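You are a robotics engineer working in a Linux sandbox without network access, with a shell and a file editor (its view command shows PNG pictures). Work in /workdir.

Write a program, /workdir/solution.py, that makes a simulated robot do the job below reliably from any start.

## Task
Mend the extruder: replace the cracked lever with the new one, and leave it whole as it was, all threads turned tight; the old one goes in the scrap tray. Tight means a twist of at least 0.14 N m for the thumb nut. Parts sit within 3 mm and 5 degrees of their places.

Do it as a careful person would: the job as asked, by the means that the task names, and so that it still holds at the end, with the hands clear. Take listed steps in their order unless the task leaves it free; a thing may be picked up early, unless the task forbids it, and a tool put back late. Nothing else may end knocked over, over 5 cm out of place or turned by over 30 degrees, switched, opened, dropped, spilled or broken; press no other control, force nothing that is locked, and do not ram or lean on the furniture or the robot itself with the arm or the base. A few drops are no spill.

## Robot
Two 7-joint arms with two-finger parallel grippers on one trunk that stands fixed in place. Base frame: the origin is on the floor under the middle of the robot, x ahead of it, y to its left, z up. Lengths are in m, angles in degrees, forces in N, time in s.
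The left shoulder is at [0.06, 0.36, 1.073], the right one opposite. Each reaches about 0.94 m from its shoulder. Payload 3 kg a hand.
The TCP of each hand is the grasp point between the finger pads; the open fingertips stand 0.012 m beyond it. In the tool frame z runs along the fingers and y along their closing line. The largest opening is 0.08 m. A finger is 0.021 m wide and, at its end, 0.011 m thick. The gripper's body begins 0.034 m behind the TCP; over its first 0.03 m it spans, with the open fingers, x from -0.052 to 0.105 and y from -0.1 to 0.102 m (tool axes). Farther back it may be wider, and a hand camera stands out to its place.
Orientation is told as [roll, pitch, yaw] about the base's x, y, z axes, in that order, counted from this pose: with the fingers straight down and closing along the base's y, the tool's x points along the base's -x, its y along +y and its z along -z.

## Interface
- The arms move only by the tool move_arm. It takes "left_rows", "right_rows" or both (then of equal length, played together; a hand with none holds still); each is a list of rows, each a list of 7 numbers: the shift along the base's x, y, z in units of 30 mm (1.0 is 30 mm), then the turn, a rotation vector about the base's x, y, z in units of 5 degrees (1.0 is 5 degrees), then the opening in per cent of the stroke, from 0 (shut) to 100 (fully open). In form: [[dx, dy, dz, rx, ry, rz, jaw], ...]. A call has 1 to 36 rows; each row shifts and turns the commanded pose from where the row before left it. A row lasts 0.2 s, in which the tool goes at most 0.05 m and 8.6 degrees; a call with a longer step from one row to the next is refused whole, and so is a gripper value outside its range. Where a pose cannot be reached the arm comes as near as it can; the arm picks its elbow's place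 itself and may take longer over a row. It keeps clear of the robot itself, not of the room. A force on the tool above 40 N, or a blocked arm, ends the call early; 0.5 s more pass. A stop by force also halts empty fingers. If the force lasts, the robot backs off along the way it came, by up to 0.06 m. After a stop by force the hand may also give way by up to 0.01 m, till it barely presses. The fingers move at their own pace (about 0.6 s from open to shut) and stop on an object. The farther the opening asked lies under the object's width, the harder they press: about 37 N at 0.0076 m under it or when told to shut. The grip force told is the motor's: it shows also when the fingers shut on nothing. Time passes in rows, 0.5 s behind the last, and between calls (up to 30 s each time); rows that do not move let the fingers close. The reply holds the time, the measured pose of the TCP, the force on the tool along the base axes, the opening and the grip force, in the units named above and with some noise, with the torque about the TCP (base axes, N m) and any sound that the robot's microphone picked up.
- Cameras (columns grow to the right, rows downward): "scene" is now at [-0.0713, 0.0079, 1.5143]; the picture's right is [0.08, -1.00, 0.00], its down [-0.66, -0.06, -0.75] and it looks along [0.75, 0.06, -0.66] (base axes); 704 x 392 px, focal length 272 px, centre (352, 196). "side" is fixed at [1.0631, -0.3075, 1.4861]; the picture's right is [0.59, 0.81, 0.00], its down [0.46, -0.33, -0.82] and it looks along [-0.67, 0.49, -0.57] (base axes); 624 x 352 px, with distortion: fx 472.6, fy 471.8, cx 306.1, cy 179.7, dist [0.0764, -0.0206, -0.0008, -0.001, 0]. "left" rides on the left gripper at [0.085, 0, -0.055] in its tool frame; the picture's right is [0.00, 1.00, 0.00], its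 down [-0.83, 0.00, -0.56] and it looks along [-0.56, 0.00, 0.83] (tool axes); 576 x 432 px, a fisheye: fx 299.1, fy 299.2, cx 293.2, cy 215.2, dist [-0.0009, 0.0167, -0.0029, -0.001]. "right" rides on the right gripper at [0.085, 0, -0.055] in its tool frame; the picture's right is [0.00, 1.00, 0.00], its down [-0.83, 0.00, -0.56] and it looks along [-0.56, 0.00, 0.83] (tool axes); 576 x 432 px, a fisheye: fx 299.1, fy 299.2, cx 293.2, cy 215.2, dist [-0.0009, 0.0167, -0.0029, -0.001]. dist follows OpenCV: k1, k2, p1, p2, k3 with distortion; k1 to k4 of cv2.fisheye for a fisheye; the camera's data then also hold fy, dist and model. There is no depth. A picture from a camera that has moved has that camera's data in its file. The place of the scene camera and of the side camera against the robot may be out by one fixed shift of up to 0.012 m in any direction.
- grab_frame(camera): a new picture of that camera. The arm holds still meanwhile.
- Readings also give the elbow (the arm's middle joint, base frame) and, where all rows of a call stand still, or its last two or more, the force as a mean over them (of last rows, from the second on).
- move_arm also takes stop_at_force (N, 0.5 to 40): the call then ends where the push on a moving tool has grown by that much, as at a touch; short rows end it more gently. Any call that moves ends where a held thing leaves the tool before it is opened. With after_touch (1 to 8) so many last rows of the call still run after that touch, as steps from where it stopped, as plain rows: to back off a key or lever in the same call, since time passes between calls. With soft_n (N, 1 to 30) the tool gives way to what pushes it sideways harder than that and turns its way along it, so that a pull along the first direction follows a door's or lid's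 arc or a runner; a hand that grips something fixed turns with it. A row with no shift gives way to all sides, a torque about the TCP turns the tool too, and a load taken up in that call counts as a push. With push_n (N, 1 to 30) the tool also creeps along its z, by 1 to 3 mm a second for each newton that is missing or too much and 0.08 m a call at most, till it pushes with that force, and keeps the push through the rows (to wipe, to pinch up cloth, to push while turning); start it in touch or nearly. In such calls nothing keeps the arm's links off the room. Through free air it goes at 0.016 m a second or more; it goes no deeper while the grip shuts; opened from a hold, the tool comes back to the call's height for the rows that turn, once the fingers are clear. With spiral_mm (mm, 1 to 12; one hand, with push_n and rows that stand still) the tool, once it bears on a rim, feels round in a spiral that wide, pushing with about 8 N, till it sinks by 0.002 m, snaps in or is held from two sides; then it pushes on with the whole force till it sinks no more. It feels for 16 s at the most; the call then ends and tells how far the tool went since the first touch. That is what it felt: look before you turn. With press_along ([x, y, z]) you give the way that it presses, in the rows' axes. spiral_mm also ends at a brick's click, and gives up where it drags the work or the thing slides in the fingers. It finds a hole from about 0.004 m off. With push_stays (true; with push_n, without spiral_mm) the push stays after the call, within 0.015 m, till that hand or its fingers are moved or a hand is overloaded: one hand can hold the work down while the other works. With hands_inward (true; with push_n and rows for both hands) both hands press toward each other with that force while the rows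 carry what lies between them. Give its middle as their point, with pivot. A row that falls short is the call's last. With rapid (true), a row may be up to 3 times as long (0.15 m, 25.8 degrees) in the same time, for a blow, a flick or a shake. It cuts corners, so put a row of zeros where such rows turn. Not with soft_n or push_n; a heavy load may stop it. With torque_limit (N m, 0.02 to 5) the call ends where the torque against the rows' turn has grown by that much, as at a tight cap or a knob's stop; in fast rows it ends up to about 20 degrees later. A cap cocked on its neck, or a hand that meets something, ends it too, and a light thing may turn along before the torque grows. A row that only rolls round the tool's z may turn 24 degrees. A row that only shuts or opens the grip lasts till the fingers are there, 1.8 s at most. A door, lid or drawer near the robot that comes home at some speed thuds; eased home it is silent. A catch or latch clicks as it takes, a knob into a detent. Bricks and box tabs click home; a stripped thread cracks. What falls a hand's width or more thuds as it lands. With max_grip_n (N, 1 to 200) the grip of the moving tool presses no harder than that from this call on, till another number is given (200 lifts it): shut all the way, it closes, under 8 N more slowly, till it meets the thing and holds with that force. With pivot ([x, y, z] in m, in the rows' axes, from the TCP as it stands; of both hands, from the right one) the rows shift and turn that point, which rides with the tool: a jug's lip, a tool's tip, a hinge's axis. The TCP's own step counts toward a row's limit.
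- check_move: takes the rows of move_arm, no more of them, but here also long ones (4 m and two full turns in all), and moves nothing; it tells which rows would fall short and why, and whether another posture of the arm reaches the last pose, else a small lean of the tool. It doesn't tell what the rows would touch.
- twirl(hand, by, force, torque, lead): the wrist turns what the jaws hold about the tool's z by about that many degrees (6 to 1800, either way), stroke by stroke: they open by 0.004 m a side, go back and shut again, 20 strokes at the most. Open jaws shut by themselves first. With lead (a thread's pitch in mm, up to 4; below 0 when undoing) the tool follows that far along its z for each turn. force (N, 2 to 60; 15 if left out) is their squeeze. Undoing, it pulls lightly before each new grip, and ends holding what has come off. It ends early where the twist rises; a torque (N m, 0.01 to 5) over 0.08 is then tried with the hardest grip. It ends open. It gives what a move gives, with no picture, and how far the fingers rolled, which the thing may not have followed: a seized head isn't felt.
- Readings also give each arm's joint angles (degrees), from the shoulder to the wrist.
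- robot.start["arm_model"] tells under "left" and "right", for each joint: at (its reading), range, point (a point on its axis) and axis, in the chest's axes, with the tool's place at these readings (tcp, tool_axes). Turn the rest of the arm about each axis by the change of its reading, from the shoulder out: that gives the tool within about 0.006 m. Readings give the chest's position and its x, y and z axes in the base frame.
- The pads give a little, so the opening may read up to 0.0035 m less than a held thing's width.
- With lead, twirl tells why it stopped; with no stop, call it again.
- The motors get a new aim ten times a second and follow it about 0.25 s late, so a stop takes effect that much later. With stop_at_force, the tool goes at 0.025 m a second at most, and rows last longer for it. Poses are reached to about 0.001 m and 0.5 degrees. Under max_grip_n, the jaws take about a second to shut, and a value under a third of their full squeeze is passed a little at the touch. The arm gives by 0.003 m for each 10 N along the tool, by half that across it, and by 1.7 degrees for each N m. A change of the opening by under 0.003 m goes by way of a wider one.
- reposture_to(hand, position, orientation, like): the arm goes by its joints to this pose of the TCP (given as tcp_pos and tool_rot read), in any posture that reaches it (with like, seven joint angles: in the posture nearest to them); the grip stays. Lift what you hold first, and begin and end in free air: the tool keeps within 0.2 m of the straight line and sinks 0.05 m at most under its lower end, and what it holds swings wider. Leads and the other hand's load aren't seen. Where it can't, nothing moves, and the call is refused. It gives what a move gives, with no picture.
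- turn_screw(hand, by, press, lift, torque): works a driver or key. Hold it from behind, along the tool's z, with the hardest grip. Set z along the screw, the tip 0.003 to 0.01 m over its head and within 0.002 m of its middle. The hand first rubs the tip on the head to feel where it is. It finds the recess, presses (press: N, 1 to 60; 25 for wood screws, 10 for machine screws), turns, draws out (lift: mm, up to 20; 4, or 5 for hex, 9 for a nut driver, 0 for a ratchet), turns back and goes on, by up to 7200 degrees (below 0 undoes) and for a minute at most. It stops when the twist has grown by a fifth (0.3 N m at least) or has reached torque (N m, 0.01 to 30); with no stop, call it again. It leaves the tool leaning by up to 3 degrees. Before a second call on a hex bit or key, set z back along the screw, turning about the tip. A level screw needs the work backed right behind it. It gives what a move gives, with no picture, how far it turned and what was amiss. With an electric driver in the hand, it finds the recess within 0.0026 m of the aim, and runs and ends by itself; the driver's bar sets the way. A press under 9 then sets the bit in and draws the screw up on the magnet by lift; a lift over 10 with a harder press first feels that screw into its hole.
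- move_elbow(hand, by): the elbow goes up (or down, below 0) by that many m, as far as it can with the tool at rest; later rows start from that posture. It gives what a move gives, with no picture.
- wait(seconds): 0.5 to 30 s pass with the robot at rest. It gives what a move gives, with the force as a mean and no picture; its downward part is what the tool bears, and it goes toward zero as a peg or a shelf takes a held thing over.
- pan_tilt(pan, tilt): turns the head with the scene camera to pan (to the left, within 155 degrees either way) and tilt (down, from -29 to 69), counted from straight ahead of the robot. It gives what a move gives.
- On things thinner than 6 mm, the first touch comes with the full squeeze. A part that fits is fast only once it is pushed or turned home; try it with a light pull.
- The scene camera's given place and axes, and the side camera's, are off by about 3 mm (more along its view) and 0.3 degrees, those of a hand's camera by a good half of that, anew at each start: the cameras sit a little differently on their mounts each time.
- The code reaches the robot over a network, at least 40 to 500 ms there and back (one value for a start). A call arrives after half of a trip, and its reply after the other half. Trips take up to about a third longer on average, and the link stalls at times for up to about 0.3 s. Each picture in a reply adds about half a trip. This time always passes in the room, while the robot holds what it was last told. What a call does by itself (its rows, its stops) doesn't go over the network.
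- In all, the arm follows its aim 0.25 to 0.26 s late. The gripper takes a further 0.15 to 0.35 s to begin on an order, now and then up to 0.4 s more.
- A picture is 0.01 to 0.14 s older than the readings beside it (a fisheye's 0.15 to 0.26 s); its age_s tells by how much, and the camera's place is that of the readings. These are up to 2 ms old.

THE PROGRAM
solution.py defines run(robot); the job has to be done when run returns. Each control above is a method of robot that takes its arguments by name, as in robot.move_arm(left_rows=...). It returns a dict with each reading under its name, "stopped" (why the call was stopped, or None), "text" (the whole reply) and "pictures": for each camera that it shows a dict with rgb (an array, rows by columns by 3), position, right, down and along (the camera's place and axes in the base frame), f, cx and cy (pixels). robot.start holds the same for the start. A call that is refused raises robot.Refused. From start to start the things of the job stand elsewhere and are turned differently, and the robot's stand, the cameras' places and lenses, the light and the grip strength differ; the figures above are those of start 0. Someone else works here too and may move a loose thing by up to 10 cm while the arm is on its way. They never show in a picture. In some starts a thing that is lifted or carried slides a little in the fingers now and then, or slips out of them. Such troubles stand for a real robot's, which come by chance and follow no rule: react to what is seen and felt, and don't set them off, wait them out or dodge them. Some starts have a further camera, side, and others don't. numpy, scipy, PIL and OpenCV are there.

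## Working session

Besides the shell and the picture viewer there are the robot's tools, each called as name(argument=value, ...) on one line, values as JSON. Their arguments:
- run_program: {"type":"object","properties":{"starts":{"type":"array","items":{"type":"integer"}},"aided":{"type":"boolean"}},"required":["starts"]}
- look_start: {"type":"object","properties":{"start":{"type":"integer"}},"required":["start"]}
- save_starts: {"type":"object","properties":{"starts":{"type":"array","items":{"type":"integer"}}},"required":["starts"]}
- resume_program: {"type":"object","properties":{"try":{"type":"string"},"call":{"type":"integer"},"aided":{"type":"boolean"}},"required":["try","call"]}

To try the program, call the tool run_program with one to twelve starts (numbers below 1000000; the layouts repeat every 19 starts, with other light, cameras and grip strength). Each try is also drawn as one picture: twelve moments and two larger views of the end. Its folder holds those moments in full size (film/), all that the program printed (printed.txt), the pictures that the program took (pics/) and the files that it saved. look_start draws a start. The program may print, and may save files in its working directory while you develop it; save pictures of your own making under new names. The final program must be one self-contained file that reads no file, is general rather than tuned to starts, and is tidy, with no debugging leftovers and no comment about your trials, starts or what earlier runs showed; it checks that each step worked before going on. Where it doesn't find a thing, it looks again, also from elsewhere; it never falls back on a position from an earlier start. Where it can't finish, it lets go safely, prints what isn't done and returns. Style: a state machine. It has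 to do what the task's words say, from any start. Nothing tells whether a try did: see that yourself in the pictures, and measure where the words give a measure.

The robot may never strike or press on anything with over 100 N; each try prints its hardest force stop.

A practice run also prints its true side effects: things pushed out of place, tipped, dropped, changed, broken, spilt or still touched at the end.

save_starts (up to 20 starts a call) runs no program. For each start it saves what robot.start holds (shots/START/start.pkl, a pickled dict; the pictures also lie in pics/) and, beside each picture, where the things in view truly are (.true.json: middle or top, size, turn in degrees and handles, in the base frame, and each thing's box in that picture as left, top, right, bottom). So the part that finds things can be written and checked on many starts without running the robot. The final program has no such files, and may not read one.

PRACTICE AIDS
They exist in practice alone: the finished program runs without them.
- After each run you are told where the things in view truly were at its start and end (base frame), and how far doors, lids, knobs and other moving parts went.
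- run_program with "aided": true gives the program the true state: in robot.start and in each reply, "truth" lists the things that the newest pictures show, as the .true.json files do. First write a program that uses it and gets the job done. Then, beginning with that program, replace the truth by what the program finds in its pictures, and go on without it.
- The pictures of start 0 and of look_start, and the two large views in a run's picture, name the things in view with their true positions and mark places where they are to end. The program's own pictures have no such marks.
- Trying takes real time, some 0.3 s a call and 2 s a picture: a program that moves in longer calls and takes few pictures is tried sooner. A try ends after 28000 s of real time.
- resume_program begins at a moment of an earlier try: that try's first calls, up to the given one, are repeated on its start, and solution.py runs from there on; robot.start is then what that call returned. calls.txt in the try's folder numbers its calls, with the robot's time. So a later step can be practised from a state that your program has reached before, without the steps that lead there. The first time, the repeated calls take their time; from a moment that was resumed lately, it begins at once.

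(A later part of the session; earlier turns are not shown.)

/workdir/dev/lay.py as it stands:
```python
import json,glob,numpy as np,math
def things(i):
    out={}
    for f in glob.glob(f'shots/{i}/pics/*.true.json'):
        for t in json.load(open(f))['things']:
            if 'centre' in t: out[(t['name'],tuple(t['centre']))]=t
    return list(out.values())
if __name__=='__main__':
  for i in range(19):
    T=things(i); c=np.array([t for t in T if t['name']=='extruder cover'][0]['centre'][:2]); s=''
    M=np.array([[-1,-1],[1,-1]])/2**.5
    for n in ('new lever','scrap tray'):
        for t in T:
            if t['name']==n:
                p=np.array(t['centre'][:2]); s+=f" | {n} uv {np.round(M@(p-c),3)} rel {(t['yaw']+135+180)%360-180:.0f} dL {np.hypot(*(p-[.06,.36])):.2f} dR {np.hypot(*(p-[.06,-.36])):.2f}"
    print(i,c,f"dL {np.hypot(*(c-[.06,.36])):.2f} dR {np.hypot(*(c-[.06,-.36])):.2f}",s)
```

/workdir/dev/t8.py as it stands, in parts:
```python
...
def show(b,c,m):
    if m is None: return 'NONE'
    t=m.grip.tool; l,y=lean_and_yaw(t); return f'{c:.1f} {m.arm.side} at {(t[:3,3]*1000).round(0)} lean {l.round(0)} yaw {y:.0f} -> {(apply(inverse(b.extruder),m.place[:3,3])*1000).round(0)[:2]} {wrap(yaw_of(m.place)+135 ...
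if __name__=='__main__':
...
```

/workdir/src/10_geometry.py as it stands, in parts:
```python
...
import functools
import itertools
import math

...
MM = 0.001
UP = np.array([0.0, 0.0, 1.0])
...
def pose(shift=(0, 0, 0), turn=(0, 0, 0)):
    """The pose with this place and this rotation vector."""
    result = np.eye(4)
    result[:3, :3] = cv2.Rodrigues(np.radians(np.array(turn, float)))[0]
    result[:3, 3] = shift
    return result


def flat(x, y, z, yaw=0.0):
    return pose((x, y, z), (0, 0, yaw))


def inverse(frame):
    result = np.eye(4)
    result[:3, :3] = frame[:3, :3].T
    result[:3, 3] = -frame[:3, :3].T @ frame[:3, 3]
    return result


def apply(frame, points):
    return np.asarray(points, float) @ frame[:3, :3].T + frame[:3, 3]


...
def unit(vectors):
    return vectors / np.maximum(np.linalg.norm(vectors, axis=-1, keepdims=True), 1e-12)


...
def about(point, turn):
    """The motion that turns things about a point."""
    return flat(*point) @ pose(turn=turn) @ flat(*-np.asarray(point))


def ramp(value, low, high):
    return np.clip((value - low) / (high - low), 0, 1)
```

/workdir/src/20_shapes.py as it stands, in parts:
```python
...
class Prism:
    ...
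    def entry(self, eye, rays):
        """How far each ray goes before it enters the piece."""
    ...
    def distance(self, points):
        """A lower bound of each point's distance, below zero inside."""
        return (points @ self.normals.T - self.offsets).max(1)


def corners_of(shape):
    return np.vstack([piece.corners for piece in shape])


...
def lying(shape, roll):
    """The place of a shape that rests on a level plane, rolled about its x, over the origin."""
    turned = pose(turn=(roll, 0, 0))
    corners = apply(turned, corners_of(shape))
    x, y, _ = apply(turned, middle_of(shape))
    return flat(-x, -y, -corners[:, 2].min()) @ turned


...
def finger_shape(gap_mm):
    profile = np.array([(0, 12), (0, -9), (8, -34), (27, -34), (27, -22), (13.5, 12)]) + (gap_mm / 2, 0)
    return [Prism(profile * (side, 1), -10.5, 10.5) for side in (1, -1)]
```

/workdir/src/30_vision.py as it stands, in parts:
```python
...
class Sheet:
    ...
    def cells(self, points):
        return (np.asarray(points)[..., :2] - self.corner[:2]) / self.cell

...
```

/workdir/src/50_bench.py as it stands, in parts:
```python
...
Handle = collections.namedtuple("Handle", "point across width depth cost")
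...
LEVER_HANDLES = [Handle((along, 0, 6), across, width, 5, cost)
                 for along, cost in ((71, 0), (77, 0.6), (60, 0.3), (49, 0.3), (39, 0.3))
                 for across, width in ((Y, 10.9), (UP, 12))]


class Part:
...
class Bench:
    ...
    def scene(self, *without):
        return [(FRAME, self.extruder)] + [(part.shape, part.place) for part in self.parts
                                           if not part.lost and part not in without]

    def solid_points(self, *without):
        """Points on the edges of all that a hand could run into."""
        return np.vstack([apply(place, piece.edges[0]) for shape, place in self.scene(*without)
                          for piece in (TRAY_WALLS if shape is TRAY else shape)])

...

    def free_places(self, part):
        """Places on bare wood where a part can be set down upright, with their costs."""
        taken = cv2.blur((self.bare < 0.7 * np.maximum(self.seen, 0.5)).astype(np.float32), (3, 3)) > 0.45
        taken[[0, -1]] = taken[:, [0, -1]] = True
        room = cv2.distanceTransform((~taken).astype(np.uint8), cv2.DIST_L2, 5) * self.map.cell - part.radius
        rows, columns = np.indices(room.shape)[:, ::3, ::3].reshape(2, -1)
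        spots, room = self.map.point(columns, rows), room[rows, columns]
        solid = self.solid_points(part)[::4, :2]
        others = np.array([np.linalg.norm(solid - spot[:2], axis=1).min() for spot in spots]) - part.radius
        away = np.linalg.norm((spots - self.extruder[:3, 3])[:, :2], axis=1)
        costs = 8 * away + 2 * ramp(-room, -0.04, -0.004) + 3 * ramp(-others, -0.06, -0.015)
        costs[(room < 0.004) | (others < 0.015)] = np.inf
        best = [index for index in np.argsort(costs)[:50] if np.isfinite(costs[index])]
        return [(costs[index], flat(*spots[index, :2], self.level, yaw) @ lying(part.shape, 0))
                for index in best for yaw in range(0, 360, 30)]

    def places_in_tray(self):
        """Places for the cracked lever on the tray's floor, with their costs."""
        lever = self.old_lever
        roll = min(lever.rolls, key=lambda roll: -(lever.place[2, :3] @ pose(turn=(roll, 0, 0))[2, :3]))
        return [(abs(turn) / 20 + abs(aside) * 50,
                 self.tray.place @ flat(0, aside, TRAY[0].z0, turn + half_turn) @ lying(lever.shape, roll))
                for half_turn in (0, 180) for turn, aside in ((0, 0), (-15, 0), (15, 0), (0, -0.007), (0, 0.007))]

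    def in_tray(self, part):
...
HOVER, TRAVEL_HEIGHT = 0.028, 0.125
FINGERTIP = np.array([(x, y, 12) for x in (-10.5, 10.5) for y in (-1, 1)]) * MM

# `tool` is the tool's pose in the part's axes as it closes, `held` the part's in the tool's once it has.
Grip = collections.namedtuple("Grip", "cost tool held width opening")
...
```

```bash
cd /workdir; python3 - <<'E'
s=open('src/50_bench.py').read()
s=s.replace('''                 for across, width in ((Y, 10.9), (UP, 12))]
''','''                 for across, width in ((Y, 10.9), (UP, 12))]
LEVER_HANDLES += [Handle((21, -3.1, 6), Y, 17, 5, 2), Handle((0, 0, 6), Y, 14.6, 5, 3)]
''')
a=s.index("    def free_places(self, part):"); b=s.index("    def places_in_tray(self):")
s=s[:a]+'''    def free_places(self, part, arms):
        """Places on bare wood where these arms may set a part down upright, with their costs."""
        taken = cv2.blur((self.bare < 0.7 * np.maximum(self.seen, 0.5)).astype(np.float32), (3, 3)) > 0.45
        taken[[0, -1]] = taken[:, [0, -1]] = True
        for shape, place in self.scene(part):
            outline = self.map.cells(apply(place, corners_of(shape)))
            taken |= cv2.fillConvexPoly(np.zeros_like(self.seen), cv2.convexHull(outline.round().astype(np.int32)), 1) > 0
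        room = cv2.distanceTransform((~taken).astype(np.uint8), cv2.DIST_L2, 5) * self.map.cell - part.radius
        rows, columns = np.indices(room.shape)[:, ::4, ::4].reshape(2, -1)
        spots, room = self.map.point(columns, rows), room[rows, columns]
        away = np.linalg.norm((spots - self.extruder[:3, 3])[:, :2], axis=1)
        stretch = np.min([np.linalg.norm((spots - arm.shoulder)[:, :2], axis=1) for arm in arms], 0)
        costs = 10 * away + 4 * ramp(-room, -0.045, -0.008) + 5 * ramp(stretch, 0.7, 0.86)
        best = [index for index in np.argsort(costs) if room[index] > 0.008 and away[index] > 0.1]
        posture = lying(part.shape, 0)
        return [(costs[index], flat(*spots[index, :2], self.level, yaw) @ posture)
                for index in best[:40] for yaw in range(0, 360, 30)]

'''+s[b:]
s=s.replace('''        return [(abs(turn) / 20 + abs(aside) * 50,
                 self.tray.place @ flat(0, aside, TRAY[0].z0, turn + half_turn) @ lying(lever.shape, roll))
                for half_turn in (0, 180) for turn, aside in ((0, 0), (-15, 0), (15, 0), (0, -0.007), (0, 0.007))]
''','''        posture = lying(lever.shape[1:2], roll)
        posture[:3, 3] += 3.7 * MM * posture[:3, 0]
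        return [(abs(turn) / 15, self.tray.place @ flat(0, aside * MM, TRAY[0].z0, turn) @ half_turn @ posture)
                for half_turn in (np.eye(4), flat(0, 0, 0, 180))
                for turn, aside in ((0, 0), (-12, 7), (-12, -7), (12, 7), (12, -7), (-24, 10), (-24, -10), (24, 10), (24, -10))]
''')
a=s.index("# `tool` is the tool's pose"); 
s=s[:a]+'''RELEASE = 6 * MM

# `tool` is the tool's pose in the part's axes as it closes, `held` the part's in the tool's once it has.
Grip = collections.namedtuple("Grip", "cost tool held width opening")
Move = collections.namedtuple("Move", "arm grip place")


@functools.lru_cache(maxsize=16)
def grips_of(part, up):
    """All the ways to take a part in whose axes this way is up."""
    grips, up = [], unit(np.array(up))
    for handle, side in itertools.product(part.handles, (1, -1)):
        across, point = side * np.array(handle.across), np.array(handle.point) * MM
        if abs(across @ up) > 0.4:
            continue
        along = unit(across * (across @ up) - up)
        square = np.eye(4)
        square[:3] = np.c_[np.cross(across, along), across, along, point]
        for pitch, skew in itertools.product((0, 15, -15, 30, -30, 42), (0, 10, -10)):
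            pitched = square @ pose(turn=(0, pitch, 0))
            closing = about(point, skew * square[:3, 0]) @ pitched
            opening = handle.width + 11 + abs(skew) / 3
            rise = up @ closing[:3, :3]
            lowest = (FINGERTIP * (1, opening / 2 + 13.5, 1) @ rise).min()
            backed = flat(0, 0, (lowest + handle.depth * MM) / -rise[2])
            camera_at_tail = part.handles is LEVER_HANDLES and square[0, 0] > 0
            cost = handle.cost + 0.8 * (abs(pitch) / 15) ** 1.5 + abs(skew) / 3 + 0.5 * camera_at_tail
            grips.append(Grip(cost, closing @ backed, inverse(pitched @ backed), handle.width * MM, opening * MM))
    return grips


class Planner:
    """Plans the moves of one part on the bench as it is now."""

    def __init__(self, bench, part, arms):
        """`arms` tells what it costs to use each arm."""
        self.bench, self.part, self.arms = bench, part, arms
        self.solid = bench.solid_points(part)

    def hand_is_clear(self, tool, opening):
        hand = tool @ HAND_AXES
        points = apply(inverse(hand), self.solid)
        for shape, margin in ((HAND_BODY, 5 * MM), (finger_shape(round(opening / MM)), 0.5 * MM)):
            if apply(hand, corners_of(shape))[:, 2].min() < self.bench.level + margin:
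                return False
            if any(piece.distance(points).min() < margin for piece in shape):
                return False
        return True

    def strain(self, arm, tools):
        """The strain at tool poses or above them, at the height of travel."""
        above = tools.copy()
        above[..., 2, 3] = np.maximum(above[..., 2, 3], self.bench.level + TRAVEL_HEIGHT)
        return arm.strain(above)

    def holds(self, start):
        """The arms and grips that could take the part at the start, with their costs; None is where it is now."""
        part = self.part
        if start is None and part.arm:
            return [(0, part.arm, Grip(0, None, part.held, part.width, None))]
        start = part.place if start is None else start
        grips, holds = grips_of(part, tuple(start[2, :3].round(2))), []
        for arm, cost in self.arms.items() if grips else ():
            strains = self.strain(arm, start @ np.array([grip.tool for grip in grips]))
            holds += [(cost + grip.cost + strain, arm, grip) for grip, strain in zip(grips, strains) if strain < np.inf]
        return sorted(holds, key=lambda hold: hold[0])

    def moves(self, goals, start=None, most_lean=50):
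        """The moves to any of the goals with their costs, the cheapest first."""
        places, extras = np.array([place for _, place in goals]), np.array([cost for cost, _ in goals])
        taken_at, waiting, order = self.part.place if start is None else start, [], itertools.count()
        for cost, arm, grip in self.holds(start) + [(np.inf, None, None)] if goals else ():
            while waiting and waiting[0][0] <= cost + extras.min():
                total, _, move = heapq.heappop(waiting)
                if self.hand_is_clear(move.place @ inverse(move.grip.held), move.grip.width + RELEASE):
                    yield total, move
            if arm and (grip.tool is None or self.hand_is_clear(taken_at @ grip.tool, grip.opening)):
                tools = places @ inverse(grip.held)
                totals = cost + extras + self.strain(arm, tools)
                for index in np.nonzero((totals < np.inf) & (-tools[:, 2, 2] > math.cos(math.radians(most_lean))))[0]:
                    heapq.heappush(waiting, (totals[index], next(order), Move(arm, grip, places[index])))

    def direct(self, goals, start=None, most_lean=50):
        return next(self.moves(goals, start, most_lean), (np.inf, None))

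    def stopover(self, goals, most_lean=50):
        """The best move to a free place from which the part can go on to a goal, with the cost of both."""
        best, tried = (np.inf, None), set()
        arms = [self.part.arm] if self.part.arm else self.arms
        for total, move in self.moves(self.bench.free_places(self.part, arms)):
            if total >= best[0] or len(tried) >= (40 if best[1] else 200):
                break
            if move.place.tobytes() not in tried:
                tried.add(move.place.tobytes())
                total += self.direct(goals, move.place, most_lean)[0]
                best = min(best, (total, move), key=lambda entry: entry[0])
        return best
'''
open('src/50_bench.py','w').write(s)
g=open('src/10_geometry.py').read()
g=g.replace("import itertools\n","import heapq\nimport itertools\n")
open('src/10_geometry.py','w').write(g)
t=open('dev/t8.py').read()
t=t.replace("t=m.grip.tool;","t=inverse(m.grip.held) if m.grip.tool is None else m.grip.tool;")
open('dev/t8.py','w').write(t)
E
python3 dev/t8.py | cut -c1-120
```

```text
start 0
    thumb nut 1.9 left at [ 0.  0. 14.] lean [ 0. -0.  0.] yaw 0 -> [-119.  -45.] 75 1.0s
    thumb nut 2.7 left at [ 0.  0. 14.] lean [ 0. -0.  0.] yaw 0 -> [ 96. -57.] 105 1.2s
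    cover 6.2 left at [ 0. 14. 20.] lean [ 0. -0.  0.] yaw 0 -> [-209.  -23.] 135 2.0s
    cracked lever 0.5 left at [71.  0. 13.] lean [ 0. -0.  0.] yaw 0 -> [97. 65.] 3 2.1s
    new lever 0.3 left at [71.  0. 13.] lean [ 0. -0.  0.] yaw 0 -> [-21.  15.] 0 2.1s
start 1
    thumb nut 1.7 left at [ 0.  0. 14.] lean [ 0. -0.  0.] yaw 0 -> [-119.  -45.] 75 0.8s
    thumb nut 2.4 left at [ 0.  0. 14.] lean [ 0. -0.  0.] yaw 0 -> [141. -57.] 15 1.3s
    cover 4.6 left at [ 0. 14. 20.] lean [ 0. -0.  0.] yaw 0 -> [-221.  -11.] 75 2.0s
    cracked lever 0.8 right at [71.  0. 13.] lean [ 0. -0.  0.] yaw 180 -> [ 39. 128.] 7 2.1s
    new lever 0.2 left at [71.  0. 13.] lean [ 0. -0.  0.] yaw 0 -> [-21.  15.] 0 2.2s
start 2
    thumb nut 1.6 right at [ 0.  0. 14.] lean [ 0. -0.  0.] yaw 0 -> [130. -45.] -165 0.4s
    thumb nut 1.9 right at [ 0.  0. 14.] lean [ 0. -0.  0.] yaw 0 -> [-28. 113.] -105 0.6s
    cover 7.3 right at [ 3. 14. 22.] lean [ 0. 15. -0.] yaw 180 -> [-119.   91.] -15 0.8s
    cracked lever 1.4 right at [71.  0. 13.] lean [ 0. -0.  0.] yaw 180 -> [53. 92.] -22 1.0s
    new lever 5.0 left at [67.  2. 20.] lean [-10. -15.   0.] yaw 1 -> [-21.  15.] 0 1.2s
      via 5.3 left at [39.  0. 13.] lean [ 0. -0.  0.] yaw 0 -> [-179.  -30.] 15 3.2s
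start 3
    thumb nut 1.5 left at [ 0.  0. 14.] lean [ 0. -0.  0.] yaw 0 -> [-119.  -45.] 45 0.3s
    thumb nut 1.8 left at [ 0.  0. 14.] lean [ 0. -0.  0.] yaw 0 -> [-119.   23.] 15 0.5s
    cover 3.5 left at [ 0. 14. 20.] lean [ 0. -0.  0.] yaw 0 -> [-221.  -11.] 75 0.9s
    cracked lever 0.4 left at [71.  0. 13.] lean [ 0. -0.  0.] yaw 0 -> [92. 39.] 35 0.9s
    new lever 0.2 left at [71.  0. 13.] lean [ 0. -0.  0.] yaw 0 -> [-21.  15.] 0 1.0s
start 4
    thumb nut 1.9 left at [ 0.  0. 14.] lean [ 0. -0.  0.] yaw 0 -> [-119.  -45.] 45 1.0s
    thumb nut 3.0 right at [ 0.  0. 14.] lean [ 0. -0.  0.] yaw 0 -> [153.  45.] -135 1.3s
    cover 5.5 left at [ 0. 14. 20.] lean [ 0. -0.  0.] yaw 0 -> [-221.  -11.] 135 1.9s
    cracked lever 0.6 right at [71.  0. 13.] lean [ 0. -0.  0.] yaw 180 -> [ 43. 124.] -1 2.0s
    new lever 6.7 right at [81.  2. 20.] lean [-10.  15.   0.] yaw -1 -> [-21.  15.] 0 2.2s
      via 8.4 right at [81.  0. 17.] lean [ 0. 42. -0.] yaw 0 -> [105. -17.] -45 3.1s
start 5
    thumb nut 2.8 left at [ 0.  0. 14.] lean [ 0. -0.  0.] yaw 0 -> [130. -45.] 15 3.9s
    thumb nut 3.6 left at [ 0.  0. 14.] lean [ 0. -0.  0.] yaw 0 -> [ 85. -68.] 105 4.2s
    cover 7.5 right at [ 3. 14. 22.] lean [ 0. 15. -0.] yaw 180 -> [130.  23.] 15 4.4s
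    cracked lever 1.3 right at [71.  0. 13.] lean [ 0. -0.  0.] yaw 180 -> [ 43. 133.] -7 4.5s
    new lever NONE 4.6s
      via 17.6 left at [ 9. -3. 21.] lean [ 9. 30. -0.] yaw 3 -> [-200.  -11.] -15 7.8s
start 6
    thumb nut 2.0 right at [ 0.  0. 14.] lean [ 0. -0.  0.] yaw 0 -> [-51. 113.] -105 0.3s
    thumb nut 2.3 right at [ 0.  0. 14.] lean [ 0. -0.  0.] yaw 0 -> [-107.  -57.] -105 0.5s
    cover 3.9 left at [ 0. 14. 20.] lean [ 0. -0.  0.] yaw 0 -> [-198.  -11.] 75 1.2s
    cracked lever 0.6 right at [71.  0. 13.] lean [ 0. -0.  0.] yaw 180 -> [31. 83.] -3 1.3s
    new lever 0.6 left at [71.  0. 13.] lean [ 0. -0.  0.] yaw 0 -> [-21.  15.] 0 1.4s
start 7
    thumb nut 1.5 left at [ 0.  0. 14.] lean [ 0. -0.  0.] yaw 0 -> [-119.  -45.] 75 0.2s
    thumb nut 1.9 left at [ 0.  0. 14.] lean [ 0. -0.  0.] yaw 0 -> [-119.   23.] 15 0.4s
    cover 4.0 left at [ 0. 14. 20.] lean [ 0. -0.  0.] yaw 0 -> [-221.  -11.] 75 0.8s
    cracked lever 0.2 left at [71.  0. 13.] lean [ 0. -0.  0.] yaw 0 -> [107.  44.] -54 0.8s
    new lever 1.0 left at [71.  0. 13.] lean [ 0. -0.  0.] yaw 0 -> [-21.  15.] 0 0.9s
start 8
    thumb nut 1.8 left at [ 0.  0. 14.] lean [ 0. -0.  0.] yaw 0 -> [119. -57.] 105 1.0s
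    thumb nut 1.8 left at [ 0.  0. 14.] lean [ 0. -0.  0.] yaw 0 -> [-119.  -45.] 75 1.7s
    cover 6.2 left at [ 0. 14. 20.] lean [ 0. -0.  0.] yaw 0 -> [-209.  -23.] 135 2.5s
    cracked lever 0.5 left at [71.  0. 13.] lean [ 0. -0.  0.] yaw 0 -> [97. 66.] 3 2.5s
    new lever NONE 4.0s
      via 7.4 left at [39.  0. 13.] lean [ 0. -0.  0.] yaw 0 -> [-167.   26.] 15 6.1s
start 9
    thumb nut 1.6 left at [ 0.  0. 14.] lean [ 0. -0.  0.] yaw 0 -> [130. -45.] 15 1.0s
    thumb nut 1.6 left at [ 0.  0. 14.] lean [ 0. -0.  0.] yaw 0 -> [-119.  -45.] 75 1.4s
    cover 4.6 left at [ 0. 14. 20.] lean [ 0. -0.  0.] yaw 0 -> [-221.  -11.] 75 2.1s
    cracked lever 0.6 left at [71.  0. 13.] lean [ 0. -0.  0.] yaw 0 -> [41. 97.] -8 2.2s
    new lever NONE 2.6s
      via 9.9 left at [ 0.  0. 13.] lean [ 0. -0.  0.] yaw 0 -> [-156.   15.] 15 5.0s
start 10
    thumb nut 1.9 left at [ 0.  0. 14.] lean [ 0. -0.  0.] yaw 0 -> [130. -45.] 15 1.5s
    thumb nut 2.5 left at [ 0.  0. 14.] lean [ 0. -0.  0.] yaw 0 -> [130.  23.] 165 1.6s
    cover 10.6 left at [ 3. 14. 22.] lean [ 0. 15. -0.] yaw 0 -> [-243.  -34.] -45 2.4s
    cracked lever 1.2 right at [71.  0. 13.] lean [ 0. -0.  0.] yaw 180 -> [ 11. 100.] 7 2.5s
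    new lever 1.7 left at [69.  0. 15.] lean [  0. -15.   0.] yaw 0 -> [-21.  15.] 0 2.6s
start 11
    thumb nut 1.9 left at [ 0.  0. 14.] lean [ 0. -0.  0.] yaw 0 -> [-153.  -34.] 45 0.8s
    thumb nut 2.6 left at [ 0.  0. 14.] lean [ 0. -0.  0.] yaw 0 -> [ 74. 102.] 105 1.2s
    cover 4.6 left at [ 0. 14. 20.] lean [ 0. -0.  0.] yaw 0 -> [-255.  -23.] 75 1.8s
    cracked lever 0.3 left at [71.  0. 13.] lean [ 0. -0.  0.] yaw 0 -> [ 91. -10.] 38 1.9s
    new lever 6.7 left at [81.  2. 20.] lean [-10.  15.   0.] yaw -1 -> [-21.  15.] 0 2.2s
      via 11.1 left at [81.  2. 20.] lean [-10.  15.   0.] yaw -1 -> [-178.  108.] -45 2.7s
start 12
    thumb nut 1.4 left at [ 0.  0. 14.] lean [ 0. -0.  0.] yaw 0 -> [130. -45.] 15 0.2s
    thumb nut 1.2 right at [ 0.  0. 14.] lean [ 0. -0.  0.] yaw 0 -> [  6. 102.] -105 0.3s
    cover 4.0 left at [ 0. 14. 20.] lean [ 0. -0.  0.] yaw 0 -> [-266.  -11.] 75 0.6s
    cracked lever 0.6 left at [71.  0. 13.] lean [ 0. -0.  0.] yaw 0 -> [ 90. 120.] -4 0.7s
    new lever 1.5 left at [71.  0. 13.] lean [ 0. -0.  0.] yaw 0 -> [-21.  15.] 0 0.8s
start 13
    thumb nut 1.9 left at [ 0.  0. 14.] lean [ 0. -0.  0.] yaw 0 -> [130. -45.] 15 1.2s
    thumb nut 3.2 left at [ 0.  0. 14.] lean [ 0. -0.  0.] yaw 0 -> [ 85. -68.] 105 1.4s
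    cover 7.3 left at [ 0. 14. 20.] lean [ 0. -0.  0.] yaw 0 -> [-175.  -34.] 165 2.2s
    cracked lever 1.1 right at [71.  0. 13.] lean [ 0. -0.  0.] yaw 180 -> [94. 73.] 62 2.3s
    new lever 1.6 left at [73.  0. 15.] lean [ 0. 15. -0.] yaw 0 -> [-21.  15.] 0 2.4s
start 14
    thumb nut 1.5 left at [ 0.  0. 14.] lean [ 0. -0.  0.] yaw 0 -> [130. -45.] 15 0.4s
    thumb nut 1.6 left at [ 0.  0. 14.] lean [ 0. -0.  0.] yaw 0 -> [141.  34.] 45 0.5s
    cover 5.1 left at [ 0. 14. 20.] lean [ 0. -0.  0.] yaw 0 -> [-153.   79.] 165 1.1s
    cracked lever 0.6 right at [71.  0. 13.] lean [ 0. -0.  0.] yaw 180 -> [ 55. 108.] 18 1.2s
    new lever 0.5 left at [71.  0. 13.] lean [ 0. -0.  0.] yaw 0 -> [-21.  15.] 0 1.3s
start 15
    thumb nut 1.5 left at [ 0.  0. 14.] lean [ 0. -0.  0.] yaw 0 -> [-119.  -45.] 75 0.2s
    thumb nut 1.9 left at [ 0.  0. 14.] lean [ 0. -0.  0.] yaw 0 -> [-119.   23.] 15 0.3s
    cover 4.0 left at [ 0. 14. 20.] lean [ 0. -0.  0.] yaw 0 -> [-221.  -11.] 75 0.7s
    cracked lever 0.5 left at [71.  0. 13.] lean [ 0. -0.  0.] yaw 0 -> [109.  82.] 133 0.7s
    new lever 0.1 left at [71.  0. 13.] lean [ 0. -0.  0.] yaw 0 -> [-21.  15.] 0 0.8s
start 16
    thumb nut 2.5 left at [ 0.  0. 14.] lean [ 0. -0.  0.] yaw 0 -> [-107.  -57.] 75 0.5s
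    thumb nut 2.9 left at [ 0.  0. 14.] lean [ 0. -0.  0.] yaw 0 -> [ 96. -57.] 105 1.1s
    cover 8.1 left at [ 3. 14. 22.] lean [ 0. 15. -0.] yaw 0 -> [-198.  -11.] -45 1.9s
    cracked lever 1.0 right at [71.  0. 13.] lean [ 0. -0.  0.] yaw 180 -> [ 99. 100.] 7 2.0s
    new lever 1.8 right at [71.  0. 13.] lean [ 0. -0.  0.] yaw 0 -> [-21.  15.] 0 2.2s
start 17
    thumb nut 1.9 left at [ 0.  0. 14.] lean [ 0. -0.  0.] yaw 0 -> [-119.  -45.] 45 1.0s
    thumb nut 1.8 right at [ 0.  0. 14.] lean [ 0. -0.  0.] yaw 0 -> [  6. 102.] -105 1.3s
    cover 5.5 left at [ 0. 14. 20.] lean [ 0. -0.  0.] yaw 0 -> [-221.  -11.] 135 1.9s
    cracked lever 0.6 right at [71.  0. 13.] lean [ 0. -0.  0.] yaw 180 -> [84. 71.] 11 2.0s
    new lever 6.1 right at [75.  2. 20.] lean [-10.  15.   0.] yaw -1 -> [-21.  15.] 0 2.3s
      via 8.7 right at [81.  0. 17.] lean [ 0. 42. -0.] yaw 0 -> [105. -17.] -45 3.2s
start 18
    thumb nut 1.3 left at [ 0.  0. 14.] lean [ 0. -0.  0.] yaw 0 -> [-119.  -23.] 45 0.1s
    thumb nut 1.7 left at [ 0.  0. 14.] lean [ 0. -0.  0.] yaw 0 -> [-119.   45.] 15 0.6s
    cover 2.7 left at [ 0. 14. 20.] lean [ 0. -0.  0.] yaw 0 -> [-221.  -11.] 75 1.0s
    cracked lever 0.3 left at [71.  0. 13.] lean [ 0. -0.  0.] yaw 0 -> [ 45. 103.] 4 1.1s
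    new lever 3.8 left at [71.  0. 17.] lean [  0. -30.   0.] yaw 180 -> [-21.  15.] 0 1.5s
```

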